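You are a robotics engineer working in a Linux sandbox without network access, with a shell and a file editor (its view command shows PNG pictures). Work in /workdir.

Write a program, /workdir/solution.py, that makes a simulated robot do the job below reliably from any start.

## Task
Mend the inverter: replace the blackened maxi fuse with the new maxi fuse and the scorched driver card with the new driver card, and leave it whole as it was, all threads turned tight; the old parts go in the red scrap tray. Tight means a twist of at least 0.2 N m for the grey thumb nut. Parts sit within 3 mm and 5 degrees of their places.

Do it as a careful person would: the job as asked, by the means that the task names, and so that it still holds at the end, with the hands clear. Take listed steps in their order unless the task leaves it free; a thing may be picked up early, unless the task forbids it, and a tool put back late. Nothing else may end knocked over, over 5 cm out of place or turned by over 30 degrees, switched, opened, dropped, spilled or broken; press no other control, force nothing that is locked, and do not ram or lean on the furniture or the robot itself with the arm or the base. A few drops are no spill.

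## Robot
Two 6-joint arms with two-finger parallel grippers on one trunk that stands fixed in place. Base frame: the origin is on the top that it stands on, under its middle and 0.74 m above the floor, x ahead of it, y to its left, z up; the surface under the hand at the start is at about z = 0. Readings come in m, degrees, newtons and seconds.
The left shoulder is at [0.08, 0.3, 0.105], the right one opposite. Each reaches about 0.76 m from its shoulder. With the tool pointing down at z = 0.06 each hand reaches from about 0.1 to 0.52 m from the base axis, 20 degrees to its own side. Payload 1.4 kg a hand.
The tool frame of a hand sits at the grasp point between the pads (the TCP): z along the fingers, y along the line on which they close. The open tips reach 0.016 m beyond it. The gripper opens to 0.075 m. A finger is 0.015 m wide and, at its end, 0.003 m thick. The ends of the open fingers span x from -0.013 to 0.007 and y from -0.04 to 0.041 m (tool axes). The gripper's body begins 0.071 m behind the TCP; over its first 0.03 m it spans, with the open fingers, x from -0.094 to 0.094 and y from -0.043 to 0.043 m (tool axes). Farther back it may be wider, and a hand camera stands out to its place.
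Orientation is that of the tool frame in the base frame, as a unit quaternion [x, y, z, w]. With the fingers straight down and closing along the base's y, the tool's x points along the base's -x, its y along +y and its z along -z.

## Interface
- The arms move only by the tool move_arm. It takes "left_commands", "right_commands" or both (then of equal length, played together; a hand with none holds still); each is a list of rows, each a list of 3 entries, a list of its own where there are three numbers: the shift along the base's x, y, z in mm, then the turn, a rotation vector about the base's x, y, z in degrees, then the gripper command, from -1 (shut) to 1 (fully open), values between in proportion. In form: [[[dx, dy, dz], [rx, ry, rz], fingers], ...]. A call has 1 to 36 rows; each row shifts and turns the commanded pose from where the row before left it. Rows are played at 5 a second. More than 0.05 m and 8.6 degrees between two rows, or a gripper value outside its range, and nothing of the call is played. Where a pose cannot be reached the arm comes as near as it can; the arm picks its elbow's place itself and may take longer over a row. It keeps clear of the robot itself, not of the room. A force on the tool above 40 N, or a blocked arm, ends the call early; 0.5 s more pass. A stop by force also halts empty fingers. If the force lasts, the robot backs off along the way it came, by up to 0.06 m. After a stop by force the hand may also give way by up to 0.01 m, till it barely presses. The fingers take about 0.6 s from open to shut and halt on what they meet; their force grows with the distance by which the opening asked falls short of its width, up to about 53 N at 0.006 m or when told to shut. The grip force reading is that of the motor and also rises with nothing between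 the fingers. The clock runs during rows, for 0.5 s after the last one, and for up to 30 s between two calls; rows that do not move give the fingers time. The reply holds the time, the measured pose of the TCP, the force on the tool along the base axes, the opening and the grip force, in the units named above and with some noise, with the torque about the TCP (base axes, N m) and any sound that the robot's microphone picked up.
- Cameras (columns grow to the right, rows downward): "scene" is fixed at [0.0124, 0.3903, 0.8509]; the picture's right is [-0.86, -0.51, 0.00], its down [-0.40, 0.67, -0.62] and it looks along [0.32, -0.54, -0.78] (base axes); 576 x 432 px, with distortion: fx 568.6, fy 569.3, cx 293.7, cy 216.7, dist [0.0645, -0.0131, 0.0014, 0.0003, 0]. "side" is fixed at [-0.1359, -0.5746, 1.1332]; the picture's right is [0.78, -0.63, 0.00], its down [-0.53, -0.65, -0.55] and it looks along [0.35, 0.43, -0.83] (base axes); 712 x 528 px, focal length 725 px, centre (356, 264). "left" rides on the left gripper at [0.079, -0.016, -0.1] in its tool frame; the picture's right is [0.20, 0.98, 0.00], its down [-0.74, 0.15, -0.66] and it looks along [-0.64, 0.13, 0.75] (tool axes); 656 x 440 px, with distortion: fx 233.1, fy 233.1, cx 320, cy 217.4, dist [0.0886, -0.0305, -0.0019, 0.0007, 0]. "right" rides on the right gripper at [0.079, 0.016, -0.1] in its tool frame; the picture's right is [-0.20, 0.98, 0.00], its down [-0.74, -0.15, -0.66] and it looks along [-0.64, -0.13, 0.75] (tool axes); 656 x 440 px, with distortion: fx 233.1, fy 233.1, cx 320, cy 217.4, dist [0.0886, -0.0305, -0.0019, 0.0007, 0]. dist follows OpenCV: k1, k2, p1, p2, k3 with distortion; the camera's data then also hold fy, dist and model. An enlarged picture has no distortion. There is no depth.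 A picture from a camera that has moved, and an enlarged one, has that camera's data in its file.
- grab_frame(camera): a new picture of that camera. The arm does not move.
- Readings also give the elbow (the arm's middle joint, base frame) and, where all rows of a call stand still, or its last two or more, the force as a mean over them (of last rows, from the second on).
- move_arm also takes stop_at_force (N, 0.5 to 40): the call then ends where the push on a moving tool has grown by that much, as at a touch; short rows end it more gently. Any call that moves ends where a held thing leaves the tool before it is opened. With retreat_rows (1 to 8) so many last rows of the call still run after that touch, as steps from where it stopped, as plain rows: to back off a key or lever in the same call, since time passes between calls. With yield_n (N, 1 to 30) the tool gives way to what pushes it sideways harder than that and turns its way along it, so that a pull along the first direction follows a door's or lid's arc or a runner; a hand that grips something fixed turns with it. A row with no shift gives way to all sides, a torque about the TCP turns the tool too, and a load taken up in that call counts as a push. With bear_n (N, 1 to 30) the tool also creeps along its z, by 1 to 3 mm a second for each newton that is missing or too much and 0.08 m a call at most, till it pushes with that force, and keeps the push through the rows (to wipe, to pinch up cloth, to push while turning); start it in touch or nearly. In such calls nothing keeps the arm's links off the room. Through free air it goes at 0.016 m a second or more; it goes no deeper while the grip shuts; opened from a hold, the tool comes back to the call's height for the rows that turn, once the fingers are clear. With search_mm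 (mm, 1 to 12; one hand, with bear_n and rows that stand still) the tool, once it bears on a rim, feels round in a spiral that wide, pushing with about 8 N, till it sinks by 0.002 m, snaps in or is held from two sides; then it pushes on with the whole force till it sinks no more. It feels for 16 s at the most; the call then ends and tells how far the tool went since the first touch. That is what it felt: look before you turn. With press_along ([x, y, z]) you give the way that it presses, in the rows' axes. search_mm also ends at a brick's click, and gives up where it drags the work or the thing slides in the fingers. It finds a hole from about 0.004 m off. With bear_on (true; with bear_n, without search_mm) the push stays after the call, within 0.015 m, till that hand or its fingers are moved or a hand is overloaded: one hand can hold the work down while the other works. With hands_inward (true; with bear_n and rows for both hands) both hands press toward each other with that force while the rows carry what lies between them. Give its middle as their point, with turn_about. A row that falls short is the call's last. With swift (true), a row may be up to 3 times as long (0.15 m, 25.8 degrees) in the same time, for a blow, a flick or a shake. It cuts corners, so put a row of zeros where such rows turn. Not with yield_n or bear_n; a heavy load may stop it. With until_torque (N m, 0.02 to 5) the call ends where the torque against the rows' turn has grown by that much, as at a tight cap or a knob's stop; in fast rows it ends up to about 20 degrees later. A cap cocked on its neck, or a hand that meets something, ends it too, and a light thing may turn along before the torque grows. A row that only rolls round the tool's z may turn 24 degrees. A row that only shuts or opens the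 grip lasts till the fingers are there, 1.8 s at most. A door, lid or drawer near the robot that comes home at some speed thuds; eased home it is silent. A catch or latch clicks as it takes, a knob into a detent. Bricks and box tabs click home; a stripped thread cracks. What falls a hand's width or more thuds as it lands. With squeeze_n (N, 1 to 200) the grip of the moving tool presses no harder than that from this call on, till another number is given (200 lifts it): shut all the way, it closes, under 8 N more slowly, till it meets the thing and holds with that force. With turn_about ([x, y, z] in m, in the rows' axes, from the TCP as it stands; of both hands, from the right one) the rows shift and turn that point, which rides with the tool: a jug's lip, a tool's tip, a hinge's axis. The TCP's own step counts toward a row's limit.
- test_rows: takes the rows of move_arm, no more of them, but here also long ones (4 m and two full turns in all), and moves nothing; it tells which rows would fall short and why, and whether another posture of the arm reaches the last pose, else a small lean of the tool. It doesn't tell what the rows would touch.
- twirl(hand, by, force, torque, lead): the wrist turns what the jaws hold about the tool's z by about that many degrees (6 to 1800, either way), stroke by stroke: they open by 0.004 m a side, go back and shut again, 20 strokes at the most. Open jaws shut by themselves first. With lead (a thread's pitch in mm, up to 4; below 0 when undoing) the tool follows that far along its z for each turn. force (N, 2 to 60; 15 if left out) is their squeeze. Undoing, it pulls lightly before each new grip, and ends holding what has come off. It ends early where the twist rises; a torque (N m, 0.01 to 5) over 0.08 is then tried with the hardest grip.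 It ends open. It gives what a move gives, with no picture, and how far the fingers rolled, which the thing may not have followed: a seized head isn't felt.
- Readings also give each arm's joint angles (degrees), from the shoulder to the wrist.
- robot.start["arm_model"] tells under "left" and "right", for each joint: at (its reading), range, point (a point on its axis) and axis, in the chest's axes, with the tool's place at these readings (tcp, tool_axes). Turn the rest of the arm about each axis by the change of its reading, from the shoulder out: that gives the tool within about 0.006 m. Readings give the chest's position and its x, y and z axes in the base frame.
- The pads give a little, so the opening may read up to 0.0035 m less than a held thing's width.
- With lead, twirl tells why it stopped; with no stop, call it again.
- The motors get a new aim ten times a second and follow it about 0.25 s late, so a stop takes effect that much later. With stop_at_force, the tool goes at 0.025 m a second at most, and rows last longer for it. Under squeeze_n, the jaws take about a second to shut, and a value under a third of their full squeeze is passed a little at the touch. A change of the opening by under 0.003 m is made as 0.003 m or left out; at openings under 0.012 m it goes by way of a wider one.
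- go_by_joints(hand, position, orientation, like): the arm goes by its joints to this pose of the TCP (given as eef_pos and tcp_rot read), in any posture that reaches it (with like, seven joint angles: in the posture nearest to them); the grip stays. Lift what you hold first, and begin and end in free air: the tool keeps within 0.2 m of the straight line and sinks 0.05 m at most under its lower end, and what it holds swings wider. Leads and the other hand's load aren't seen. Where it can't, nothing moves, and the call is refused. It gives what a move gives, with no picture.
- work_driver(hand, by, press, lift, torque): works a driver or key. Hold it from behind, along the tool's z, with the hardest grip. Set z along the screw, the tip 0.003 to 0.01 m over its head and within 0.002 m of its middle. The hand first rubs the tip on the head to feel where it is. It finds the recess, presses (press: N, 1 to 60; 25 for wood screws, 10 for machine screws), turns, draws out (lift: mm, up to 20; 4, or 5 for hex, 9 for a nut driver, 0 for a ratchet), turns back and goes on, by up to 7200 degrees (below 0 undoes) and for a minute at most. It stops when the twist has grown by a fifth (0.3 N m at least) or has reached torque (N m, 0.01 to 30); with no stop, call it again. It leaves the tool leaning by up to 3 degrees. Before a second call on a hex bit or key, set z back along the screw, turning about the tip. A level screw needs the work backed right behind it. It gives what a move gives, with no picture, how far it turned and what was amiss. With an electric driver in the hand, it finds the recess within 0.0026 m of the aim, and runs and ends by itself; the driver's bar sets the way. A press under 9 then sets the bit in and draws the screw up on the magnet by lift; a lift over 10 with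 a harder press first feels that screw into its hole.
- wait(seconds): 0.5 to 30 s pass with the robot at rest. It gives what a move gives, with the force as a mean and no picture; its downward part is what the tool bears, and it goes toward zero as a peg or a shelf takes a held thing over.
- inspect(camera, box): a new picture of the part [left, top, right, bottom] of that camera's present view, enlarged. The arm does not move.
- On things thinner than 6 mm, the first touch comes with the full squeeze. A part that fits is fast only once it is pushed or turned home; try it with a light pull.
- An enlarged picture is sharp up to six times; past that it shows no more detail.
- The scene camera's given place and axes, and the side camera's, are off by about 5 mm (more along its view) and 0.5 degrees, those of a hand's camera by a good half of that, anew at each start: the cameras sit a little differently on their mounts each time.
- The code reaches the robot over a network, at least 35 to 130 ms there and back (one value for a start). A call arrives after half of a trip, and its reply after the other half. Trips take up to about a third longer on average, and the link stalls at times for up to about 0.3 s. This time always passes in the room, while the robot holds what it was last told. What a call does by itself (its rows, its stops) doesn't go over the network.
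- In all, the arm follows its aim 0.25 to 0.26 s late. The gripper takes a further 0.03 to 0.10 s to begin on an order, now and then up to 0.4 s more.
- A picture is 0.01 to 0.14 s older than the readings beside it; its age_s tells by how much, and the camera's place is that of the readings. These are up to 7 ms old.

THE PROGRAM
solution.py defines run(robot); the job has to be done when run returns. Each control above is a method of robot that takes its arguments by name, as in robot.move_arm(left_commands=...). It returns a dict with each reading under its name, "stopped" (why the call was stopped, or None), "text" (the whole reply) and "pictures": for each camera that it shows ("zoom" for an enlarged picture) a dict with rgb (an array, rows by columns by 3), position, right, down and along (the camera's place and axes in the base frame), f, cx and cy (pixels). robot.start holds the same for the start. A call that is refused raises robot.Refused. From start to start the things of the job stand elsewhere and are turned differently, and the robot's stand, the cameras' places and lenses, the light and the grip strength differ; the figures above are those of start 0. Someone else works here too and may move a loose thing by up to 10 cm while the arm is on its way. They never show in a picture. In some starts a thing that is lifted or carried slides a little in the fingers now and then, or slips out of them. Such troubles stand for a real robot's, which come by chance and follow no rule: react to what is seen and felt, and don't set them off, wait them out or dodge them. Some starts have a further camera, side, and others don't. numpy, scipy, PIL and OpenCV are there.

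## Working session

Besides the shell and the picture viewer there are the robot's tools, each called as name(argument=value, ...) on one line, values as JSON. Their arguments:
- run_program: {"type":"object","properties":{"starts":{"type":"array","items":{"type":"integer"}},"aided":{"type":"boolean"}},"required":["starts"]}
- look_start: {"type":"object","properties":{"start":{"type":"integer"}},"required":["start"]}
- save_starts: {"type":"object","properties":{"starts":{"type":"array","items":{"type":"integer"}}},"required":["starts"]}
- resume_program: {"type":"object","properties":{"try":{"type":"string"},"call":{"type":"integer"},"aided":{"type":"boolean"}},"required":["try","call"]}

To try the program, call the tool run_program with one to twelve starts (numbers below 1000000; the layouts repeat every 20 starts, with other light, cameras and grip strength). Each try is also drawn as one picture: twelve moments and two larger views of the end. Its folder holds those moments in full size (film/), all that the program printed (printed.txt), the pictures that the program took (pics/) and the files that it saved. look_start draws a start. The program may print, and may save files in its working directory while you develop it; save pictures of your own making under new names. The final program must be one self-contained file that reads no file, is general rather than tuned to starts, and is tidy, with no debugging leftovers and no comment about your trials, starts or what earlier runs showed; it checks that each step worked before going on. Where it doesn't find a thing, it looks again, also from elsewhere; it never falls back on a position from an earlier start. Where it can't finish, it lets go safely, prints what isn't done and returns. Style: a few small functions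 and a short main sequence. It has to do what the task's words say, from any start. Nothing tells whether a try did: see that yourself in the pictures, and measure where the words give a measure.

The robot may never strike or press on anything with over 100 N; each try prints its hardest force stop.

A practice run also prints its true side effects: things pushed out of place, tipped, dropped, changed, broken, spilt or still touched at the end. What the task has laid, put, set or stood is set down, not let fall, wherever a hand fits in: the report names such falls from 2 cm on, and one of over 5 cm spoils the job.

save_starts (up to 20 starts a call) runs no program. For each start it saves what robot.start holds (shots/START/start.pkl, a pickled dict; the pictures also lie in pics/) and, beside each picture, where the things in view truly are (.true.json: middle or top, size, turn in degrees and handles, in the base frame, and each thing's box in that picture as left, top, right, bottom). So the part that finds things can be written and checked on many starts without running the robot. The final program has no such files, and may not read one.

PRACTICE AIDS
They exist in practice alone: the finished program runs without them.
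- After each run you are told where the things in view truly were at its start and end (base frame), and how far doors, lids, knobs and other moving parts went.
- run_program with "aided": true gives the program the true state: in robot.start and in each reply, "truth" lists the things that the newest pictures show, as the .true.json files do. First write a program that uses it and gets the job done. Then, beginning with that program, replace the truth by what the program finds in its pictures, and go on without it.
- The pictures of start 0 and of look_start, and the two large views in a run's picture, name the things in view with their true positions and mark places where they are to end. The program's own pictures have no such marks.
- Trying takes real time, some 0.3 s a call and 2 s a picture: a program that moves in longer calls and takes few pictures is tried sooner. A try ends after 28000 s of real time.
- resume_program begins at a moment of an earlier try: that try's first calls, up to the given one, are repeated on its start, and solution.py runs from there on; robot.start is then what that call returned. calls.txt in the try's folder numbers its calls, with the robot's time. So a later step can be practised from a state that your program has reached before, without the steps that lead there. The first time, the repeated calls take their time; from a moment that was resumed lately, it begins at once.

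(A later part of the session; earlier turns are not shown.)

```bash
cd /workdir && sed -n 1,380p dev/job.py
```

```text
ROOM = [box((0, 0), (900, 900), -7), box((50, 0), (162, 382), 2), box((330, 0), (90, 300), 99),
        box((0, -770), (900, 100), 900), Solid(block(200, 200, 900, 250) + (235, 625, 0))]
FIXTURES = ([box((x, y), half, 22) for x in (-62, 177) for y, half in ((-165, (9, 19)), (-240, (5, 25)))]
            + [box((138, 245), (35, 50), 12), box((0, 5), (63, 104), 32), box((27, 0), (22, 75), 52)]
            + [box(pin, (4, 4), 72) for pin in PINS])
PILLARS = [box(stud, (4, 4), 87) for stud in STUDS]
PARKING = {COVER: (-12, 245, 82), GUARD: (138, 245, 28)}


def obstacles(*apart):
    return [thing for thing in ROOM + FIXTURES + PILLARS + THINGS if thing not in apart]


def descent(hand, frame):
    """A pose, and those on the way down to it."""
    return [frame] + [hand.eased(shifted(frame, Z * up)) for up in np.arange(SAFE - frame[2, 3], 5, -28)]

# ---------------------------------------------------------------- looking


def withdraw(hand):
    """Park an arm beside its end of the board."""
    foot = hand.placed[:3, 3]
    aside = max(0, hand.side * foot[1] + (440 if hand.side > 0 else 285))
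    place = foot + (max(205 ** 2 - aside ** 2, 70 ** 2) ** .5, -hand.side * aside, 45)
    if norm(hand.place - place) > 40:
        hand.travel(tool(place, hand.bearing(place), 10))


def see(hand, thing, spread, tries=8):
    """Look closely for a thing near the pose that it is thought to have, and correct that pose."""
    picture = hand.zoom(thing.place, (.5 * norm(thing.size) + 2.5 * max(spread[:3])) * (2 if thing in NUTS else 1))
    screens = hand.fingers(hand.true())
    if hand.other.load is thing:
        screens += hand.other.fingers(thing.frame @ inv(hand.other.held))
    screens += [apply(other.frame, solid.points) for other in THINGS for solid in other.body + other.trim
                if other is not thing and norm(other.place - thing.place) < 80]
    frame, score = thing.track(picture, thing.frame, spread, screens, tries)
    if score > .3:
        thing.frame = frame
        if hand.load is thing:
            hand.held = inv(hand.true()) @ frame
    return score > .3


def hover(hand, place):
    """Look down on a place, with the board in view if that can be; whether the hand has room to do so."""
    toward = heading(np.array([110, np.clip(place[1], -250, 250), 0]) - place)
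    heights = (SAFE, SAFE + 20) if hand.load else (place[2] + 70, place[2] + 100, SAFE + 20)
    outward = turn(Z * hand.bearing(place)) @ X
    frames = [(abs(wrap(yaw - toward)) / 30 + height / 25 + out / 10, hand.eased(tool((*(place + out * outward)[:2], height), yaw)))
              for yaw in hand.bearing(place) + np.arange(-100, 101, 20) for height in heights for out in (0, 50)]
    options = [(cost, 75, descent(hand, frame)) for cost, frame in frames]
    if hand.best(options, obstacles(hand.load), 20)[0] is None:
        return False
    if not hand.load:
        hand.opening(75)
    hand.travel(hand.choose(options, obstacles(hand.load), 20)[1][0])
    hand.locate()
    return True


def fixed_pictures(robot):
    for name in ('scene', 'side'):
        if name in robot.start['pictures']:
            yield Picture(robot.grab_frame(camera=name)['pictures'][name])


def views(hand):
    """Pictures of the table: from the hand where it is, from the fixed cameras, and from the hand at other places."""
    yield hand.picture()
    for picture in fixed_pictures(hand.robot):
        picture.frame = hand.base @ picture.frame
        yield picture
    for x, y in ((-60, -200), (-200, -140), (-150, -380), (20, -380), (-260, -260), (-120, 0), (60, -60)):
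        if hover(hand, np.array([x, y * hand.side, 80])):
            yield hand.picture()


def sightings(hand, thing):
    """Places where a thing may lie: where it was last, then wherever a patch of its colour and size shows."""
    if thing.place[2] > -20:
        yield thing.place
    area = np.prod(np.sort(thing.size)[1:])
    for picture in views(hand):
        for rim in patches(picture, thing.colour(picture), thing.height + 6):
            place = np.r_[rim.mean(0), thing.height + 6]
            if .12 < cv2.contourArea(rim) / area < 2.5 and -385 < place[0] < 225:
                yield place


def make_out(hand, thing, place):
    """Look at a place from close by; whether the thing lies there or next to it."""
    for _ in range(3):
        if not hover(hand, place):
            break
        frame, score = thing.lying(hand.zoom(place, .5 * norm(thing.size) + 22), place)
        place, expected = apply(frame, thing.middle), place
        if score > .4 and norm(place - expected) < 20:
            thing.frame = frame
            return True
        if not 20 < norm(place - expected) < 100:
            break
    return False


def find(hand, thing):
    """Find how a loose thing lies."""
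    tried = []
    for place in sightings(hand, thing):
        if all(norm(place - other) > 25 for other in tried) and len(tried) < 10:
            if make_out(hand, thing, place):
                return
            tried.append(place)
    raise Failed(f'the {thing.name} is not to be seen')

# ---------------------------------------------------------------- taking and setting down


def close_on(hand, thing, width, opening=0):
    hand.jaws(opening)
    if abs(hand.width - width + .8) > 2.5:
        raise Failed(f'the fingers have missed the {thing.name}')
    hand.load, hand.held, hand.span = thing, inv(hand.true()) @ thing.frame, hand.width


def release(hand, by=18):
    hand.load = None
    hand.jaws(hand.width + by)


def check_load(hand):
    if hand.load and hand.width < hand.span - 2.5:
        thing, hand.load = hand.load, None
        thing.frame = shifted(thing.frame, Z * (thing.height + 8 - thing.place[2]))
        raise Failed(f'the {thing.name} has slipped from the fingers')


def come_down(hand, grip, over=18):
    hand.glide(shifted(grip, Z * over))
    hand.settle(shifted(grip, Z * over), 1, 1.2)
    hand.glide(grip, 5)


def reach_for(hand, thing, grip, opening, back=30.):
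    """Bring the open fingers round a thing, after looking from close by that it is still there."""
    hand.opening(opening)
    hand.travel(shifted(grip, Z * back))
    hand.locate()
    before, middle = thing.frame, thing.place
    if not see(hand, thing, [5, 5, 5, 3, 3, 3]) or norm(thing.place - middle) > 15:
        thing.frame = before
        return False
    yaw = angles(thing.frame[:3, :3] @ before[:3, :3].T)[2] * (thing not in NUTS)
    come_down(hand, pose(thing.place, turn(Z * yaw)) @ shifted(grip, -middle))
    return True


def take(hand, thing, grips):
    """Grip a loose thing. grips(hand, thing) gives the ways to do so, as (cost, opening, poses, width)."""
    for _ in range(4):
        if hand.load is thing:
            return
        opening, (grip, *_), width = hand.choose(grips(hand, thing), obstacles(thing), 6)
        if reach_for(hand, thing, grip, opening):
            close_on(hand, thing, width)
        else:
            find(hand, thing)
    raise Failed(f'the {thing.name} does not stay in its place')


def carry(hand, frame, over):
    """Carry the load to a height over a pose, then look where the hand is and how the load sits in it."""
    height = max(SAFE, 105 + hand.place[2] - hand.load.lowest(hand.load.frame))
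    hand.travel(shifted(frame, Z * over) @ inv(hand.held), height)
    check_load(hand)
    hand.locate()
    return see(hand, hand.load, [3, 3, 3, 3, 3, 3])


def set_down(hand, frame):
    """Set the load down so that it touches what it would touch at a pose."""
    thing = hand.load
    carry(hand, frame, 16)
    target = hand.eased(frame @ inv(hand.held))
    target = shifted(target, Z * (thing.lowest(frame) - thing.lowest(target @ hand.held)))
    hand.settle(shifted(target, Z * 16), 2, 2)
    hand.glide(shifted(target, -Z * 3), 4)
    check_load(hand)
    thing.frame = shifted(frame, (thing.place - apply(frame, thing.middle)) * (X + Y))
    release(hand)
    hand.rise(SAFE)

# ---------------------------------------------------------------- the nuts


def on_knob(top, yaw):
    """The tool's pose on a nut. Its lean puts the wrist right above the nut."""
    return tool(top - 5 * Z, yaw, 15) @ pose(-8 * Z)


def headings(hand, top):
    """The headings, from least to greatest, through which the hand can turn a nut."""
    def reach(sense):
        return list(itertools.takewhile(lambda yaw: hand.room(on_knob(top, yaw)) > 4, hand.bearing(top) + sense * np.arange(0, 130, 2)))[-1]
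    return reach(-1), reach(1)


def stroke(hand, top, start, end, grip=on_knob(0 * Z, 0)):
    return [hand.joints(pose(top, turn(Z * yaw)) @ grip) for yaw in np.linspace(start, end, int(abs(end - start) / 21) + 2)[1:]]


def nearest(hands, place):
    hand = min(hands, key=lambda hand: norm(place - hand.placed[:3, 3]))
    withdraw(hand.other)
    return hand


def comes_free(hand):
    """Pull lightly; whether what the fingers hold comes along."""
    height = hand.place[2]
    hand.push(6 * Z)
    free = hand.place[2] > height + 4.5 and hand.squeeze > 8
    hand.let_up()
    return free


def free_spot(hand, nut):
    reserved = [box(PARKING[thing], thing.size[:2] / 2 + 25, 60) for thing in PARKING]
    options = []
    for x, y in itertools.product((118, 150, 90, -92), range(-364, 365, 28)):
        top = np.array((x, y, 25.))
        if min(thing.distance(top) for thing in obstacles(nut, *ROOM) + reserved) > 30:
            options.append((norm(top - (118, nut.seat[1, 3], 25)) / 25, 46, [on_knob(top, hand.bearing(top))], top))
    return hand.choose(options, obstacles(nut, *ROOM[:2]), 12)[-1]


def round_nut(hand, top, yaw):
    """Bring the open fingers round a nut that is on its stud."""
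    hand.opening(44)
    hand.travel(on_knob(top + 40 * Z, hand.bearing(top)))
    hand.locate()
    hand.swing(on_knob(top + 24 * Z, yaw))
    hand.locate()
    come_down(hand, on_knob(top, yaw), 24)


def unscrew(hands, nut):
    top = nut.frame[:3, 3].copy()
    hand = nearest(hands, top)
    first, last = headings(hand, top)
    round_nut(hand, top, first)
    for _ in range(20):
        hand.settle(on_knob(top, first), 1.8, 2.5)
        hand.jaws(21)
        top[2] = min(top[2] + (last - first) / 360, 103.5)
        hand.follow(stroke(hand, top, first, last), swift=True)
        nut.frame = pose(top)
        if top[2] > 102 and comes_free(hand):
            break
        hand.jaws(44)
        hand.follow(stroke(hand, top, last, first), swift=True)
    else:
        raise Failed('a nut does not come off')
    nut.frame = hand.true() @ inv(on_knob(0 * Z, 0))
    close_on(hand, nut, 25.8, 20)
    hand.rise(SAFE)
    spot = free_spot(hand, nut)
    set_down(hand, pose(spot, turn(Z * hand.bearing(spot))))


def by_knob(hand, nut):
    top = nut.frame[:3, 3]
    for turned in range(-90, 91, 15):
        grip = on_knob(top, hand.bearing(top) + turned)
        yield abs(turned) / 30, 44, descent(hand, grip), 25.8


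def start_thread(hand, nut):
    """Put the held nut on its stud and turn it till the thread holds it."""
    top = nut.seat[:3, 3] + 7 * Z
    first, last = headings(hand, top)
    hand.held = inv(hand.true()) @ pose(nut.frame[:3, 3], (hand.true() @ inv(on_knob(0 * Z, 0)))[:3, :3])
    carry(hand, pose(top, turn(Z * hand.bearing(top))), 20)
    grip = shifted(on_knob(0 * Z, 0), -(on_knob(0 * Z, 0) @ hand.held)[:3, 3])
    for offset in ((0, 0, 0), (0, 0, 0), (2, 0, 0), (-2, 0, 0), (0, 2, 0), (0, -2, 0)):
        hand.rise(top[2] + 15)
        above = pose(top + offset + 8 * Z, turn(Z * last)) @ grip
        hand.swing(shifted(above, 6 * Z))
        hand.locate()
        hand.glide(above, 4)
        hand.settle(above, .6, 1)
        hand.glide(shifted(above, -9 * Z), 2)
        hand.push(-4 * Z)
        hand.follow(stroke(hand, top + offset, last, first, grip), -4 * Z)
        hand.let_up()
        check_load(hand)
        if not comes_free(hand):
            release(hand, 19)
            nut.frame = pose(top - Z)
            return
    raise Failed('a nut does not take its thread')


def nip_up(hand, top, yaw):
    """Turn a nut on by small steps, with the hardest grip; whether it is tight."""
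    hand.jaws(20)
    for step in range(10):
        hand.follow(stroke(hand, top, yaw - 2.5 * step, yaw - 2.5 * (step + 1)))
        show(hand, f'twist {hand.torque[2]:.2f}')
        if step > 2 and not .2 < hand.torque[2] < .62:
            break
    tight = hand.torque[2] > .38
    hand.let_up()
    hand.jaws(44)
    return tight


def tighten(hand, nut):
    """Run a nut down with a grip that slips once it seats, and then turn it tight."""
    top, seats = nut.frame[:3, 3].copy(), False
    first, last = headings(hand, top)
    if hand.place[2] > top[2] + 20:
        round_nut(hand, top, last)
    for _ in range(24):
        yaw = hand.bearing(top) + wrap(heading(hand.true()[:3, 1]) - 90 - hand.bearing(top))
        hand.follow(stroke(hand, top, yaw, last), swift=True)
        hand.settle(on_knob(top, last), 1.8, 2.5)
        if seats and nip_up(hand, top, last):
            hand.rise(SAFE)
            return
        hand.jaws(23)
        top[2] = max(top[2] - (last - first) / 360, nut.seat[2, 3])
        hand.follow(stroke(hand, top, last - 10 * seats, first), swift=True)
        show(hand, f'twist {hand.torque[2]:.2f}')
        nut.frame, seats = pose(top), hand.torque[2] > .17 or top[2] == nut.seat[2, 3]
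        hand.jaws(44)
    raise Failed('a nut does not come tight')


def screw_on(hands, nut):
    hand = nearest(hands, nut.seat[:3, 3])
    if hand.load or norm(nut.frame[:3, 3] - nut.seat[:3, 3]) > 9:
        take(hand, nut, by_knob)
        start_thread(hand, nut)
    tighten(hand, nut)
    if nut.frame[2, 3] > nut.seat[2, 3] + 2:
        unscrew(hands, nut)
        raise Failed('a nut has jammed before it was down')

# ---------------------------------------------------------------- the cover and the guard


def by_handle(hand, thing):
    """Ways to grip the cover or the guard, so that it reaches both its seat and its parking place."""
    width, depth = (16, 0) if thing is COVER else (13.5, 7.5)
    for yaw, pitch in itertools.product((-90, 90), range(0, 41, 5)):
        grip = tool(Z * depth, yaw, pitch)
        frames = [thing.frame, thing.seat, shifted(thing.seat, Z * 68), pose(PARKING[thing]), pose(PARKING[thing] + 60 * Z)]
        yield abs(pitch - 12) / 10, width + 20, [frame @ grip for frame in frames], width


def lift_off(hand, thing):
    withdraw(hand.other)
    take(hand, thing, by_handle)
    hand.locate()
    see(hand, thing, [2, 2, 2, 1, 1, 1], 2)
    hand.glide(shifted(hand.true(), Z * (68 if thing is COVER else 45)), 5)
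    set_down(hand, pose(PARKING[thing]))


def put_back(hand, thing):
    withdraw(hand.other)
    take(hand, thing, by_handle)
    carry(hand, thing.seat, 66 if thing is COVER else 22)
    hand.settle(shifted(thing.seat, Z * (66 if thing is COVER else 22)) @ inv(hand.held), 1, .7)
    for offset in ((0, 0, 0), (0, 0, 0), (2, 0, 0), (-2, 0, 0), (0, 2, 0), (0, -2, 0)):
        hand.glide(shifted(thing.seat, Z * 13) @ inv(hand.held), 5)
        hand.locate()
```

```bash
cd /workdir && sed -n 380,730p dev/job.py
```

```text
        hand.locate()
        see(hand, thing, [2, 2, 2, 1, 1, 1], 2)
        target = shifted(thing.seat, offset) @ inv(hand.held)
        hand.settle(shifted(target, Z * 13), .5, .5)
        hand.glide(shifted(target, -2 * Z), 2)
        hand.push(-5 * Z)
        check_load(hand)
        show(hand, f'on {untwist(inv(thing.seat) @ thing.frame)}')
        if thing.frame[2, 3] < thing.seat[2, 3] + 2.5:
            hand.let_up()
            release(hand)
            hand.rise(SAFE + 10)
            return
    raise Failed(f'the {thing.name} does not go on')

# ---------------------------------------------------------------- the old parts


def upright(hand, pitch):
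    """The tool's pose on the faces of a standing part, in the part's frame."""
    return tool(-6 * Z, 90 * hand.side, pitch) @ pose(-8 * Z)


def from_own_side(hand, grip, opening):
    """Bring the open fingers round something in the chassis, keeping to the hand's own side of it."""
    hand.opening(opening)
    hand.travel(tool((grip[0, 3], grip[1, 3] - 70 * hand.side, SAFE), 90 * hand.side, 8))
    hand.locate()
    hand.glide(shifted(grip, Z * (SAFE - 15 - grip[2, 3])))
    hand.locate()
    come_down(hand, grip, 32)
    hand.settle(grip, 1.2, 2)


def hold_down(hand, keep_off):
    """Grip the stud on the hand's own side, and press the chassis against the board and its stops."""
    stud = np.array((-51, -86 * hand.side, 73))
    holds = [(abs(pitch - 45) / 10, 26, [tool(stud, 90 * hand.side, pitch) @ pose(-8 * Z)]) for pitch in range(25, 61, 5)]
    opening, (grip,) = hand.choose(holds, obstacles(*PILLARS) + keep_off, 25)
    from_own_side(hand, grip, opening)
    hand.jaws(0)
    if not 2 < hand.width < 12:
        raise Failed('the fingers have missed the stud')


def pull_out(hand, part):
    """Pull a part from its socket while the other hand holds the chassis."""
    holder, opening = hand.other, part.size[0] + 15
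    grip = part.seat @ upright(hand, 12 if part is OLD_FUSE else 40)
    way = Z + (apply(grip, -TOOL) - grip[:3, 3]) / norm(TOOL)
    way, links = way / way[2], hand.joints(grip)
    sprung = hand.true(links + hand.strain(links, 23 * way))
    withdraw(hand)
    hold_down(holder, hand.solids(grip, opening) + hand.solids(sprung, opening))
    from_own_side(hand, grip, opening)
    close_on(hand, part, part.size[0] - .4)
    holder.push(np.array((0, 17 * holder.side, -20)))
    for force in range(19, 36, 4):
        hand.push(force * way)
        if part.frame[2, 3] > part.seat[2, 3] + 12 and abs(hand.force[2]) < 10:
            break
    else:
        hand.relax()
        release(hand)
        part.frame = part.seat
    holder.relax()
    holder.jaws(26)
    hand.rise(105)
    holder.glide(holder.true() @ pose(-40 * Z))
    withdraw(holder)
    check_load(hand)
    if not hand.load:
        raise Failed(f'the {part.name} does not come out')


def tray_places(hand):
    """Ways to lay the load in the tray; the cheapest leave it lying low, beside what is there already."""
    part = hand.load
    for along, turned, pitch, lean in itertools.product((-26, 26), range(-90, 91, 30), (10, 30, 50), (0, -30, 30)):
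        spot = apply(TRAY.frame, along * X)
        frame = hand.eased(tool((*spot[:2], 45), hand.bearing(spot) + turned, pitch) @ pose(rotation=turn(X * lean))) @ hand.held
        frame = shifted(frame, np.r_[(spot - apply(frame, part.middle))[:2], 12 - part.lowest(frame)])
        taken = any(norm((other.place - spot)[:2]) < 25 for other in (OLD_FUSE, OLD_CARD) if other is not part)
        grip = frame @ inv(hand.held)
        yield apply(frame, part.middle)[2] / 3 + abs(turned) / 90 + 5 * taken, hand.width + 18, descent(hand, grip), frame


def discard(hand):
    part = hand.load
    if not (hover(hand, TRAY.place) and see(hand, TRAY, [6, 6, 3, 1, 1, 6])):
        find(hand, TRAY)
    walls = [Solid(apply(TRAY.frame, block(*half, 0, -25) + side * np.array(middle)))
             for half, middle in (((3, 45), (63, 0, 0)), ((65, 3), (0, 43, 0))) for side in (-1, 1)]
    set_down(hand, hand.choose(tray_places(hand), obstacles(TRAY, OLD_FUSE, OLD_CARD) + walls)[-1])
    part.frame = part.laid((*part.place[:2], 12 + part.height), 0, part.tilts[0])
    hover(hand, TRAY.place + 50 * Z)
    picture = hand.zoom(TRAY.place, 85)
    floor = apply(TRAY.frame, np.stack(np.broadcast_arrays(np.arange(-58, 59)[:, None], np.arange(-38, 39), -12), -1))
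    covered = sample(np.float32(~TRAY.colour(picture)), picture.project(floor))[norm(floor - part.place, axis=2) < 45].sum()
    show(hand, f'covered {covered:.0f}')
    if covered < .35 * part.size[1] * part.size[2]:
        raise Failed(f'the {part.name} is not in the tray')


def scrap(hand, part):
    if part.seated:
        pull_out(hand, part)
    discard(hand)

# ---------------------------------------------------------------- the new parts


def pinches(hand, part, lie=None):
    """Ways to pinch a lying part. The cheapest take its width and leave its top ahead and free, as it is handed over."""
    lie, width = part.frame if lie is None else lie, part.size[1]

    def way(spot, sunk, yaw, pitch):
        return descent(hand, tool(apply(lie, spot) - sunk * Z, heading(lie[:3, 2]) + yaw, pitch) @ pose((-3.5, 0, -16)))

    spots, length, sunk = ((17, 12, 6), 33.5, 3.5) if part is FUSE else ((7,), 9, 1)
    for yaw, (rank, down), pitch in itertools.product((0, 180), enumerate(spots), (35, 26, 15, 0, -12, -22)):
        cost, frames = (35 - pitch) / 15 if yaw == rank == 0 and pitch > 20 else 2 + abs(pitch) / 50, way(-down * Z, 3.5, yaw, pitch)
        for play in (14, 9):
            yield cost + rank / 2 + (14 - play) / 8, width + play, frames, width - .4
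    for yaw, aside, pitch in itertools.product((90, -90, 70, -70, 110, -110), (-8.3, 8.3), (20, 0, -15, -30)):
        yield 4 + abs(abs(yaw) - 90) / 10 + abs(pitch) / 50, length + 14, way((0, aside, -length / 2), sunk, yaw, pitch), length


def by_faces(hand, pitch):
    """A grip on a part's faces, in the part's frame, that passes between the fingers that pinch its width."""
    return shifted(upright(hand, pitch), (0, (30 - pitch) / 5, 2.5))


def ready_to_pass(hand):
    """Whether the pinched part's top points ahead and leaves the other hand's fingers room."""
    part = hand.load
    if part is FUSE and hand.held[2, 0] > 0:
        hand.held = hand.held @ pose(rotation=turn(Z * 180))
        hand.bring_load()
    grip = part.frame @ by_faces(hand.other, 12)
    edges = np.vstack([Solid(points).wires(2)[:, :3] for points in hand.fingers(grip, part.size[0] + 11)])
    return hand.held[0, 2] < -.75 and min(Solid(points).distance(edges).min() for points in hand.fingers(hand.true())) > 0


def better_places(hand, taker, part):
    """Ways for a hand to lay the part down; the cheapest let the taker pinch it the right way."""
    good, tilt = 0, min(part.tilts + [-tilt for tilt in part.tilts], key=lambda tilt: abs(np.sin(np.radians(tilt)) + part.frame[2, 0]))
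    for x, y in sorted(itertools.product(range(-110, 141, 25), range(-210, 181, 30)), key=norm):
        spot = apply(hand.base, (220 + x, y - 160, 0))
        spot[2] = ground(spot) + part.height
        if good < 12 and abs(spot[0] + 122) > 35 and min(thing.distance(spot) for thing in obstacles(part, *ROOM)) > 38:
            for turned in range(-105, 106, 15):
                lie = part.laid(spot, taker.bearing(spot) + turned + 180 * (tilt < 0), tilt)
                frames = descent(hand, shifted(lie @ inv(hand.held), 3 * Z))
                if min(map(hand.room, frames)) > 3 and hand.clearance(frames[0], hand.width + 18, obstacles(part)) > 0:
                    merit = taker.best(itertools.islice(pinches(taker, part, lie), 0, 4, 2), obstacles(part), 6)[1]
                    good += merit > 4
                    yield norm([x, y]) / 100 + abs(turned) / 100 - max(merit, -3), hand.width + 18, frames, lie


def pick_up(hand, part):
    """Pinch a part as it is handed over; if it lies badly for that, either hand first lays it elsewhere."""
    def merit(hand):
        return hand.best(pinches(hand, part), obstacles(part), 6)[1]

    for _ in range(4):
        holder = hand.other if hand.other.load else hand
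        if not holder.load and merit(hand) < 0:
            withdraw(hand)
            holder = max(hand, hand.other, key=merit)
        withdraw(holder.other)
        take(holder, part, pinches)
        holder.glide(shifted(holder.true(), 30 * Z), 6)
        check_load(holder)
        if holder is hand and ready_to_pass(hand):
            return
        set_down(holder, holder.choose(better_places(holder, hand, part), obstacles(part), 7)[-1])
    raise Failed(f'the {part.name} cannot be taken the right way')


def hand_over(giver, taker):
    """Pass a part from a pinch by its width to a grip by its faces."""
    part = giver.load
    giver.travel(giver.base @ tool((175, -50, 120), 100, 30 + np.degrees(np.arcsin(giver.held[2, 2]))))
    check_load(giver)
    see(giver, part, [3, 1, 3, 1, 6, 1], 4)
    opening = part.size[0] + 11
    options = [(abs(pitch - 12) / 10, opening, [part.frame @ shifted(by_faces(taker, pitch), back * Z) for back in (0, 60)], pitch)
               for pitch in range(12, 37, 6)]
    grip = by_faces(taker, taker.choose(options, obstacles(part))[-1])
    taker.opening(opening)
    taker.travel(part.frame @ shifted(grip, 60 * Z), 170)
    for back, spread, tries in ((60, 10, 30), (26, 4, 10), (16, 2, 4), (0, 2, 4)):
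        taker.glide(part.frame @ shifted(grip, back * Z), max(4, back / 4))
        if not see(taker, part, [spread] * 3 + [spread / 5] * 3, tries):
            raise Failed(f'the {part.name} is not seen in the other hand')
        if back < 20:
            taker.settle(part.frame @ shifted(grip, back * Z), 1, 1.5)
    close_on(taker, part, part.size[0] - .4)
    release(giver)
    giver.glide(giver.true() @ pose(-50 * Z))
    withdraw(giver)


def over_socket(hand, part, offset):
    """Bring the held part's tip onto the mouth of its socket; returns the pose that it has when it is home."""
    socket = SOCKETS[part]
    depth = socket.seat[2, 3] - part.lowest(part.seat)
    hand.glide(shifted(part.seat, Z * (depth + 7)) @ inv(hand.held), 5)
    see(hand, socket, [2, 2, .4, .3, .3, 1], 0)
    home = socket.frame @ inv(socket.seat) @ part.seat
    target = shifted(home, offset) @ inv(hand.held)
    hand.settle(shifted(target, Z * (depth + 7)), .5, .8)
    hand.glide(shifted(target, Z * depth), 2)
    return home


def plug(hand, part):
    """Push the held part home in its socket, and try it with a light pull."""
    socket = SOCKETS[part]
    carry(hand, part.seat, 30)
    for offset in ((0, 0, 0), (0, 0, 0), (0, 2, 0), (0, -2, 0), (1.5, 0, 0), (-1.5, 0, 0), (0, 4, 0), (0, -4, 0)):
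        home = over_socket(hand, part, offset)
        show(hand, f'at {untwist(inv(home) @ part.frame)} {truth(hand.robot, part.name[4:])}')
        for force in (6, 11, 16, 21, 26):
            hand.push(-force * Z)
            show(hand, f'in {untwist(inv(home) @ part.frame)} {truth(hand.robot, part.name[4:])}')
            sunk = socket.frame[2, 3] - part.lowest(part.frame)
            if part.frame[2, 3] < home[2, 3] + 1.5 and force > 16 or sunk < 2.5 and force > 6:
                break
        hand.let_up()
        check_load(hand)
        see(hand, part, [2, 2, 2, 2, 1, 1])
        if part.frame[2, 3] < home[2, 3] + 2.5 and not comes_free(hand):
            release(hand, 10)
            part.frame = part.seat
            hand.rise(SAFE)
            return
        ray, sunk = apply(part.frame, -30 * Z) - (hand.true() @ hand.mount)[:3, 3], socket.frame[2, 3] - part.lowest(part.frame)
        if abs(sunk) < 3:
            hand.held = inv(hand.true()) @ shifted(part.frame, ray * sunk / ray[2])
    raise Failed(f'the {part.name} does not go in')


def fit_new(left, right, part):
    if left.load is not part or abs(left.held[1, 0]) < .8:
        pick_up(right, part)
        hand_over(right, left)
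    plug(left, part)

# ---------------------------------------------------------------- the start


def get_ready(hands):
    """Find the board, and calibrate each hand's camera and joints on it."""
    board, count = max(map(find_board, fixed_pictures(hands[0].robot)), key=lambda found: found[1])
    if count < 80:
        raise Failed('the board is not to be seen')
    for hand in hands:
        hand.placed = inv(board) @ hand.foot
    for hand, y in zip(hands, (260, -470)):
        for x, yaw in ((-20, 0), (30, 30), (-50, -30), (60, -30)):
            hand.travel(tool((x, y, 135), yaw))
            if hand.calibrate():
                break
        hand.opening(75)
        for x, yaw in ((0, 10), (40, 30), (60, -20)):
            hand.swing(tool((x, -240 * hand.side, 150), yaw * hand.side))
            if hand.locate():
                break
        else:
            raise Failed(f'the {hand.name} camera does not show the board')


def survey(hand):
    withdraw(hand.other)
    for thing in (TRAY, FUSE, CARD):
        find(hand, thing)


def recover(hand):
    """Bring a hand back into free air after a step has failed."""
    hand.relax()
    if not hand.load and hand.squeeze > 5:
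        hand.jaws(hand.width + 14)
    hand.rise(SAFE)


def attempt(hands, step, *arguments):
    """Do a step, and again from where things stand if it fails; whether it worked."""
    for _ in range(4):
        try:
            step(*arguments)
            return True
        except Failed as trouble:
            print(f'Trouble: {trouble}.')
            for hand in sorted(hands, key=lambda hand: -hand.place[2]):
                with contextlib.suppress(Failed):
                    recover(hand)
    return False


def plan(left, right):
    for thing in (FUSE, CARD):
        thing.frame = TRAY.seat
    return [('find the board', get_ready, (left, right)),
            ('look round', survey, right),
            *[('take a nut off', unscrew, (left, right), nut) for nut in NUTS],
            ('take the cover off', lift_off, left, COVER),
            ('take the guard off', lift_off, left, GUARD),
            ('scrap the old fuse', scrap, left, OLD_FUSE),
            ('fit the new fuse', fit_new, left, right, FUSE),
            ('scrap the old card', scrap, right, OLD_CARD),
            ('fit the new card', fit_new, left, right, CARD),
            ('put the guard back', put_back, left, GUARD),
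            ('put the cover back', put_back, left, COVER),
            *[('screw a nut on', screw_on, (left, right), nut) for nut in NUTS]]


def spare_places(hand):
    """Ways to lay the load, as it is held, on a free part of the table."""
    thing = hand.load
    for x, y, turned in itertools.product(range(-260, 170, 40), range(-440, 441, 40), (-90, 0, 90)):
        spot = np.array((x, y, 30.))
        frame = tool(spot, hand.bearing(spot) + turned, 15) @ hand.held
        frame = shifted(frame, Z * (ground(spot) - thing.lowest(frame)))
        if min(other.distance(apply(frame, thing.middle)) for other in obstacles(thing, *ROOM)) > norm(thing.size) / 2:
            yield norm(spot - hand.place) / 100, hand.width + 18, descent(hand, frame @ inv(hand.held)), frame


def finish(hand):
    """Lay down what a hand still holds, and park it."""
    with contextlib.suppress(Failed):
        if hand.load:
            set_down(hand, hand.choose(spare_places(hand), obstacles(hand.load))[-1])
        withdraw(hand)


def run(robot):
    left, right = Hand(robot, 'left'), Hand(robot, 'right')
    left.other, right.other = right, left
    steps = plan(left, right)
    while steps and attempt((left, right), *steps[0][1:]):
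        steps.pop(0)
    finish(left)
    finish(right)
    print('Not done: ' + ', '.join(step[0] for step in steps) + '.' if steps else 'The inverter is mended.')
```

```bash
cd /workdir && cat dev/dbg.py dev/tr.sh dev/seen.py dev/sim.py dev/off.py dev/dl.py dev/marks.py mk.sh
```

```text
# ---- development only
import pickle, time, builtins, traceback, glob
np.set_printoptions(precision=1, suppress=True, linewidth=220)
LOG = []; HANDS = {}; MARKS = {}; JOB = {}; DEPTH = [0]
TRACE = open('trace.txt', 'w', buffering=1)
def print(*a, **k):
    builtins.print(*a, file=TRACE, **k)
    if str(a[0]).startswith('Trouble'): builtins.print(JOB.get('step'), LOG[-1]['n'], *a)
def say(*a): builtins.print(*a); print(*a)
class Spy:
    def __init__(s, robot):
        s._r = robot; s.start = robot.start; s.Refused = robot.Refused; s.n = 0; s.tag = ''; s.last = robot.start
    def __getattr__(s, name):
        def call(**kw):
            try: r = getattr(s._r, name)(**kw)
            except s.Refused as ex: s.n += 1; print(s.n, 'REFUSED', name, str(ex)[:200]); raise
            s.n += 1
            if 'time' in r: s.last = r
            e = {k: v for k, v in r.items() if k != 'pictures'}
            e['pics'] = {c: dict(p, rgb=cv2.imencode('.png', p['rgb'])[1].tobytes()) for c, p in r.get('pictures', {}).items()}
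            e.update(call=name, kw=kw, n=s.n, tag=s.tag, hands={k: dict(true=h.true(), mount=h.mount, q=h.q, width=h.width, command=h.command, band=h.band) for k, h in HANDS.items()})
            x = [l for l in r.get('text', '').split('\n') if l and not l.startswith(('time', 'left_', 'right_', 'chest', 'stops so far', 'hardest')) and 'allow a turn' not in l]
            if x and name not in ('grab_frame', 'inspect'): print(s.n, '!!', name, ' | '.join(x)[:260])
            LOG.append(e)
            return r
        return call
def show(h, note='', target=None):
    T = h.true(); s = f'{h.robot.n} {note} {h.name[0]} p{T[:3,3]}'
    if target is not None: s += f' e{(T[:3,3]-target[:3,3])}{angles(T[:3,:3]@target[:3,:3].T)}'
    print(s, 'F', h.force, 'lag', h.command - h.q, 'w %.1f' % h.width, h.squeeze)
def thing(robot, name): return [t for t in robot.last.get('truth', []) if name in t['name']]
def truth(robot, name):
    name = {'fuse': 'new maxi', 'card': 'new driver'}.get(name, name)
    return [np.round(1000 * np.array(t.get('centre', t.get('top'))) - JOB['origin'], 1).tolist() + [t['yaw'], t.get('tilt')] for t in thing(robot, name)]
def traced(cls, name, after):
    f = getattr(cls, name)
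    def g(s, *a, **k):
        DEPTH[0] += 1
        try: r = f(s, *a, **k)
        finally: DEPTH[0] -= 1
        after(s, r, *a, **k); return r
    setattr(cls, name, g)
traced(Hand, '__init__', lambda h, r, *a: HANDS.update({h.name: h}))
traced(Hand, 'locate', lambda h, r: print(h.robot.n, 'fix', h.name[0], h.count, h.surprise))
traced(Hand, 'calibrate', lambda h, r: print(h.robot.n, 'cal', r, h.cal.round(2).tolist()))
traced(Hand, 'settle', lambda h, r, f, *a, **k: show(h, f'settle {r}', h.eased(f)))
traced(Hand, 'glide', lambda h, r, f, *a, **k: DEPTH[0] or show(h, 'glide', h.eased(f)))
traced(Hand, 'travel', lambda h, r, f, *a, **k: show(h, 'travel', h.eased(f)))
traced(Hand, 'push', lambda h, r, f, *a, **k: show(h, f'push {np.array(f)}'))
traced(Hand, 'jaws', lambda h, r, w: show(h, f'jaws {w:.0f}'))
traced(Hand, 'best', lambda h, r, *a, **k: setattr(h, 'gap', (r[1] + r[0][0], r[0][0]) if r[0] else (0, 0)))
traced(Hand, 'choose', lambda h, r, *a, **k: print('chose gap %.1f cost %.1f' % h.gap, r[0], 'yaw %.0f pitch %.0f' % (heading(r[1][0][:3, 1]) - 90, np.degrees(np.arcsin(-r[1][0][2, 0]))), r[1][0][:3, 3], r[2:] if len(r) > 2 and np.ndim(r[2]) < 2 else ''))
def _seen(t, r, picture, f, *a, **k):
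    if DEPTH[0]: return
    LOG[-1]['seen'] = ((THINGS + list(SOCKETS.values())).index(t), r[0], picture.frame, r[1], f); f = f if np.ndim(f) == 2 else pose(f)
    print(LOG[-1]['n'], 'seen', t.name, '%.2f' % r[1], untwist(r[0]), 'change', apply(r[0], t.middle) - apply(f, t.middle), angles(r[0][:3, :3] @ f[:3, :3].T))
traced(Thing, 'track', _seen); traced(Thing, 'lying', _seen)
def state():
    ix = lambda t: None if t is None else THINGS.index(t)
    return pickle.dumps(({k: {a: (ix(b) if a == 'load' else b) for a, b in h.__dict__.items() if a not in ('robot', 'lens', 'reply', 'other')} for k, h in HANDS.items()},
                         [{a: b for a, b in t.__dict__.items() if a in ('frame', 'seat')} for t in THINGS], JOB))
def mark(robot, label=''):
    MARKS[robot.n] = state(); print('==== mark', robot.n, label, 't=%.0f' % robot.last['time'])
def marked(name):
    f = globals()[name]
    def g(h, *a):
        JOB['time'] = h.robot.last['time']; mark(h.robot, name); return f(h, *a)
    globals()[name] = g
for _n in ('plug', 'hand_over', 'discard', 'start_thread', 'tighten'): marked(_n)
def dump(robot):
    MARKS[robot.n] = state(); pickle.dump(LOG, open('log.pkl', 'wb')); pickle.dump(MARKS, open('marks.pkl', 'wb'))
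def load_state(robot):
    """Find the mark that matches the resumed moment."""
    t = robot.start['time']; qs = {k: Hand(robot, k).q for k in ('left', 'right')}; found = []
    for d in sorted(glob.glob('/workdir/runs/*/marks.pkl'), reverse=True):
        for n, blob in pickle.load(open(d, 'rb')).items():
            try: hs, ths, job = pickle.loads(blob)
            except ValueError: continue
            if len(hs) == 2 and 'step' in job and job['step'] is not None and 'q' in hs['left']:
                found.append((max(abs(h['q'] - qs[k]).max() for k, h in hs.items()) + abs(job.get('time', 0) - t) / 20, d, n, hs, ths, job))
    miss, d, n, hs, ths, job = min(found, key=lambda f: f[0])
    say('resumed', d[14:], n, 'miss %.2f' % miss, 'time', t, job['time']); return n, hs, ths, job
def resume(robot):
    n, hs, ths, job = load_state(robot); robot.n = n; JOB.update(job)
    for k in hs:
        h = Hand.__new__(Hand); h.aim, h.barred = [], []; h.__dict__.update(hs[k]); h.robot = robot; HANDS[k] = h
        h.load = None if h.load is None else THINGS[h.load]
        h.lens = Picture(robot._r.grab_frame(camera=k)['pictures'][k]); robot.n += 1; h.read(robot.start)
    HANDS['left'].other, HANDS['right'].other = HANDS['right'], HANDS['left']
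    return ths
def develop(robot, last=99, extra=None):
    robot = Spy(robot)
    try:
        if robot.start['time'] > 1:
            robot.start = dict(robot.start); pics = {}
            for c in ('left', 'right', 'scene'): pics[c] = robot._r.grab_frame(camera=c)['pictures'][c]
            robot.start['pictures'] = pics
            ths = resume(robot); robot.n += 3; L, R = HANDS['left'], HANDS['right']; steps = plan(L, R)
            for t, d in zip(THINGS, ths): t.frame = d['frame']
            if 'v' not in JOB: JOB['step'] += 1; JOB['v'] = 2
        else:
            L, R = Hand(robot, 'left'), Hand(robot, 'right'); L.other, R.other = R, L; steps = plan(L, R); JOB['step'] = 0; JOB['v'] = 2
        for k in range(JOB['step'], min(last, len(steps))):
            JOB['step'] = k; JOB['time'] = robot.last['time']; mark(robot, f'step {k} {steps[k][0]}')
            if not attempt((L, R), *steps[k][1:]): raise Failed('gave up')
            JOB['step'] = k + 1; o = inv(L.base)[:3, 3]; JOB['origin'] = np.array([np.round((o[0] - 25) / 50) * 50 + 25, np.round(o[1] / 50) * 50, 0])
        JOB['time'] = robot.last['time']; mark(robot, 'end')
        if extra: extra(robot, L, R)
        elif last > 50: finish(L); finish(R)
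        say('done', robot.n, robot.last['time'])
    except Exception as ex:
        print(traceback.format_exc()); say('FAILED step', JOB.get('step'), 'call', robot.n, repr(ex)[:200])
    finally: JOB['time'] = robot.last['time']; dump(robot)
#!/bin/bash
# usage: tr.sh RUN from to [width] : trace lines between two call numbers
awk -v a=$2 -v b=$3 '{n=$1+0; if($1=="====")n=$3+0; if(n>0)c=n; if(c>=a&&c<=b)print}' /workdir/runs/$1/trace.txt | sed 's/ lag \[[^]]*\]//; s/  */ /g; s/\[ /[/g; s/np.float64//g; s/move_arm //; s/hand out of reach, approached as far as the arm can/OOR/' | cut -c1-${4:-170}
from sim import *
L=loadd(sys.argv[1]); want=[int(a) for a in sys.argv[4:]]; ims=[]
for e in L:
    if e['pics'] and e['call'] in('inspect','grab_frame') and (e['n'] in want or (not want and e['call']=='inspect')):
        p=pic(e); im=p.rgb.astype(np.uint8)
        if 'seen' in e:
            th=(THINGS+list(SOCKETS.values()))[e['seen'][0]]; p.frame=e['seen'][2]; h=e['hands'][e['kw']['camera']]
            im=overlay(th,p,e['seen'][1],fingers_of(h))
        cv2.putText(im,f"{e['n']} {e['seen'][3] if 'seen' in e else 0:.2f}",(5,30),0,1,(255,255,0),2); ims.append(im)
sheet(ims,int(sys.argv[2]),w=int(sys.argv[3]))
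from off import *
exec(open('/workdir/dev/things.py').read()); exec(open('/workdir/dev/job.py').read())
class Fake:
    def __init__(s,i): s.start=shot(i)[0]
STANDS={0:(325,0),1:(325,-50),2:(325,100),3:(325,250),5:(325,50),8:(275,100),19:(275,0)}
ORIGIN={0:0,12:0,13:0,1:1,2:2,4:2,6:2,9:2,3:3,5:5,7:5,10:5,11:5,15:5,16:5,17:5,18:5,8:8,14:8,19:19}
def hands(i):
    r=Fake(i); L,R=Hand(r,'left'),Hand(r,'right'); L.other,R.other=R,L
    for h in (L,R): h.placed=pose((*(-np.array(STANDS[ORIGIN[i]])),0))@h.foot
    return L,R
def restore(run,n):
    """Hands and things as they were at a mark."""
    hs,ths,job=pickle.loads(pickle.load(open(glob.glob(f'/workdir/runs/{run}*')[0]+'/marks.pkl','rb'))[n]); H={}
    for k in hs:
        h=Hand.__new__(Hand); h.aim,h.barred=[],[]; h.__dict__.update(hs[k]); h.load=None if h.load is None else THINGS[h.load]; H[k]=h
    H['left'].other,H['right'].other=H['right'],H['left']
    for t,d in zip(THINGS,ths): t.frame=d['frame']
    return H['left'],H['right']
import sys; sys.path.insert(0,'/workdir/dev')
from core import *
from dl import loadd, save
import pickle, json, glob
def shot(i):
    s=pickle.load(open(f'/workdir/shots/{i}/start.pkl','rb'))
    th={}
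    for f in glob.glob(f'/workdir/shots/{i}/pics/*.true.json'):
        for t in json.load(open(f))['things']: th.setdefault(t['name'],t)
    return s,th
def pic(e):
    cam,d=next(iter(e['pics'].items())); p=Picture(d); name=e['kw'].get('camera')
    if name in e['hands']: h=e['hands'][name]; p.frame=h['true']@h['mount']
    return p
def draw(p,pts,col=(0,255,0),im=None,k=1):
    im=cv2.resize(p.rgb.astype(np.uint8),None,fx=k,fy=k,interpolation=cv2.INTER_CUBIC) if im is None else im
    for x,y in (p.project(pts)+.5)*k-.5:
        if abs(x)<5000 and abs(y)<5000: cv2.circle(im,(int(round(x*16)),int(round(y*16))),12,col,-1,cv2.LINE_AA,4)
    return im
def sheet(ims,cols,name='/tmp/m.png',w=None):
    if w: ims=[cv2.resize(i,(w,int(i.shape[0]*w/i.shape[1])),interpolation=cv2.INTER_AREA) for i in ims]
    H=max(i.shape[0] for i in ims);W=max(i.shape[1] for i in ims); M=np.zeros((H*((len(ims)+cols-1)//cols),W*cols,3),np.uint8)
    for k,i in enumerate(ims): M[H*(k//cols):H*(k//cols)+i.shape[0],W*(k%cols):W*(k%cols)+i.shape[1]]=i
    save(name,M)
def overlay(th,p,frame,fingers=(),k=1,col=(0,255,255),im=None):
    ok=th.visible(apply(inv(frame),p.frame[:3,3]),[Solid(apply(inv(frame),f)) for f in fingers])
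    return draw(p,apply(frame,th.wires[ok,:3]),col,im,k)
def fingers_of(h): return [apply(h['true'],finger(h['width'],s,(16,8,-8,-30,-45))) for s in (-1,1)]
def crop(im,p,pt,half,k=1):
    c=(p.project(pt)*k).astype(int); im=np.pad(im,((half,half),(half,half),(0,0))); c=np.clip(c,0,p.size*k); return im[c[1]:c[1]+2*half,c[0]:c[0]+2*half].copy()
import pickle, numpy as np, cv2, glob, sys
sys.path.insert(0,'/workdir/dev')
def load(run):
    d=glob.glob(f'/workdir/runs/{run:03d}_*')[0]
    L=pickle.load(open(d+'/log.pkl','rb'))
    for e in L:
        for p in e.get('pics',{}).values():
            if isinstance(p.get('rgb'),bytes): p['rgb']=cv2.imdecode(np.frombuffer(p['rgb'],np.uint8),1)
    return L
def proj(p,X):
    R=np.array([p['right'],p['down'],p['along']]); U,_,V=np.linalg.svd(R); R=U@V
    c=(X-p['position'])@R.T; x=c[...,0]/c[...,2]; y=c[...,1]/c[...,2]
    if 'dist' in p:
        k1,k2,p1,p2,k3=p['dist']; r=x*x+y*y; k=1+k1*r+k2*r*r
        x,y=x*k+2*p1*x*y+p2*(r+2*x*x),y*k+p1*(r+2*y*y)+2*p2*x*y
    return np.stack([p['f']*x+p['cx'],p.get('fy',p['f'])*y+p['cy']],-1)
def save(name,rgb): cv2.imwrite(name,np.ascontiguousarray(rgb[...,::-1]))
def loadd(d):
    d=sorted(glob.glob(f'/workdir/runs/{d}*'),key=len)[0]
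    L=pickle.load(open(d+'/log.pkl','rb'))
    for e in L:
        for p in e.get('pics',{}).values():
            p['rgb']=cv2.imdecode(np.frombuffer(p['rgb'],np.uint8),1)
    return L
np.set_printoptions(precision=2, suppress=True, linewidth=200)
import sys,glob,pickle,re
for d in sorted(glob.glob(f'/workdir/runs/{sys.argv[1]}*')):
    calls=[(int(l.split()[0]),float(l.split()[1]),l.split()[3]) for l in open(d+'/calls.txt') if l[0].isdigit()]
    M=pickle.load(open(d+'/marks.pkl','rb')); out=[]
    for l in open(d+'/trace.txt'):
        m=re.match(r'==== mark (\d+) (.*) t=',l)
        if m:
            t=pickle.loads(M[int(m[1])])[2]['time']; c=min((c for c in calls if c[2] not in('inspect','grab_frame')),key=lambda c:abs(c[1]-t))
            out.append(f'{m[2][:22]}:{m[1]}->call {c[0]}')
    print(d[14:],' | '.join(out))
#!/bin/bash
# usage: mk.sh files... -> solution.py
cd /workdir; : > solution.py
for f in "$@"; do sed '/^if __name__==/,$d' $f >> solution.py; done
```

```bash
cd /workdir && export PYTHONPATH=$PYTHONPATH:/workdir/dev && dev/tr.sh 029_start41 335 385 200 | head -70
```

```text
336 settle True r p[115.5 -28.8 44.5] e[-0.7 0.2 0.8][-0.1 -0.1 0.2] F [0.9 -0.4 -2.5] w 24.7 34.7
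337 glide r p[115.4 -29.9 27.8] e[-0.8 -0.9 3.1][0.2 0.1 0.1] F [1.5 1.1 3.7] w 24.7 35.1
338 jaws 43 r p[115.4 -29.9 27.8] F [-0.5 -0.8 0. ] w 42.7 0.1
339 glide r p[118.5 -29.8 141.4] e[3.2 0.2 3.4][1. -1. -0.2] F [-9.3 -4.4 -5. ] w 42.7 0.1
==== mark 339 step 6 take the cover off t=547
340 travel r p[-204.3 -437.4 150.2] e[-1.4 2.6 0.2][0.1 0.4 -0.2] F [3.2 -2. 3.1] w 42.7 0.0
chose gap 6.0 cost 0.8 36 yaw -90 pitch 20 [0. 0. 104.] (16,)
342 travel l p[0.5 0.2 133.3] e[0.5 0.2 -0.7][0.1 -0. 0.1] F [2.7 -3.6 3.3] w 35.8 0.0
343 fix l 87 [0.4 -0.5 -0. -0.3 0.5 -0.2]
344 seen cover 0.82 [-1.3 0.8 104.7 -0. -0.6 -0. ] change [-0.9 0.8 0.7] [-0. -0.6 -0. ]
345 glide l p[-0.2 1.1 117.8] e[0.7 0.3 -4.9][0.8 0.4 -0.1] F [4.4 -7.5 1.8] w 35.8 0.1
350 settle True l p[-0.6 0.3 122.4] e[0.3 -0.5 -0.3][-0.2 -0.1 -0.2] F [-3.6 3.5 -0.7] w 35.8 0.1
351 glide l p[-0.7 1.5 102.8] e[0.2 0.8 -1.9][0.3 0. 0.2] F [2.8 -2.2 0.3] w 35.8 0.1
352 jaws 0 l p[-0.7 1.5 102.8] F [4.7 -4.2 0.9] w 15.7 59.6
353 fix l 54 [0.5 0.1 0.3 0. -0. 0. ]
354 seen cover 0.79 [-1. -0. 105.1 0.1 -0.4 -0.1] change [0.2 -0.7 0.4] [0.1 0.2 -0.1]
355 !! stopped in row 15 (left hand): the held thing left the tool; the commanded pose is now the measured one
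Trouble: the left arm was stopped on its way.
359 fix l 132 [-0.7 -0.1 -0.6 -0.2 0.3 -0.2]
360 seen cover 0.17 [0.9 -4.7 170.2 0.1 -0.8 -0.8] change [0.9 -3. -3.4] [0.1 0. -0.7]
361 glide l p[2.1 -0.4 238. ] e[1.8 -0.3 -1.3][-0.2 -0.1 -0. ] F [-5. 6.8 -8. ] w 0.0 45.0
363 travel l p[-11.8 246.8 94.8] e[-0.1 0.3 -0.9][0.1 0.4 0.2] F [-0.5 0.7 2.7] w 0.0 44.8
Trouble: the cover has slipped from the fingers.
366 jaws 14 l p[-11.5 246.9 95.2] F [0.3 0.2 0.8] w 14.0 0.1
367 glide l p[-11.7 247.1 135.1] e[-0.2 0.2 -2.9][0.1 0.3 -0.2] F [-4.3 -0.9 -3.8] w 14.0 0.1
chose gap 6.0 cost 0.3 36 yaw -90 pitch 15 [-12.1 245.3 82. ] (16,)
369 travel l p[-12.4 244.8 112. ] e[-0.3 -0.5 0. ][-0.1 0.2 0. ] F [4.1 -2.4 2. ] w 36.0 0.0
370 fix l 234 [-1.5 -1.5 4.1 0.1 -0.5 0.1]
371 seen cover 0.25 [-10.1 245.2 53. 0.5 5.2 0.1] change [-1.1 0.2 -28.8] [0.4 4.8 -0.1]
chose gap 20.0 cost 5.9 75 yaw -3 pitch 0 [-12.4 245.3 145. ] 
373 travel l p[-13.7 245.6 145.2] e[-1.3 0.3 0.2][-0. 0.2 -0.2] F [-4.9 1.1 -3.5] w 75.0 0.0
374 fix l 257 [-0.1 -0.2 -0. 0. -0.2 -0.3]
375 seen cover 0.06 [15.8 75.3 82. -0.2 -2.5 -22.7] change [29.7 -170.5 37. ] [-0.2 -2.5 -22.7]
chose gap 20.0 cost 4.9 75 yaw 13 pitch 0 [14.2 37.4 113. ] 
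378 travel l p[16.3 40.1 114.1] e[2.1 2.7 1.1][0. -0.2 0.3] F [-3. 2. 0.8] w 75.0 0.1
379 fix l 202 [-0.9 1. 0. -0.2 -0. -0. ]
380 seen cover 0.27 [17.2 -16.5 82. 0.7 -1.4 0.2] change [3.9 -53.5 39. ] [0.7 -1.4 0.2]
chose gap 19.8 cost 5.0 75 yaw -12 pitch 6 [18.1 -16.1 115. ] 
383 travel l p[19.1 -13.8 116.1] e[1. 2.2 1.1][-0. 0.1 0.1] F [-7.1 6.6 -3.6] w 75.0 0.1
384 fix l 217 [0.4 0.7 0.6 -0.1 0.1 0. ]
385 seen cover 0.11 [18. 11.7 81.7 -6.4 2.1 -7.3] change [-1.7 23.7 37. ] [-6.4 2.1 -7.3]
chose gap 20.0 cost 4.9 75 yaw -10 pitch 5 [16.4 7.6 115. ] 
```

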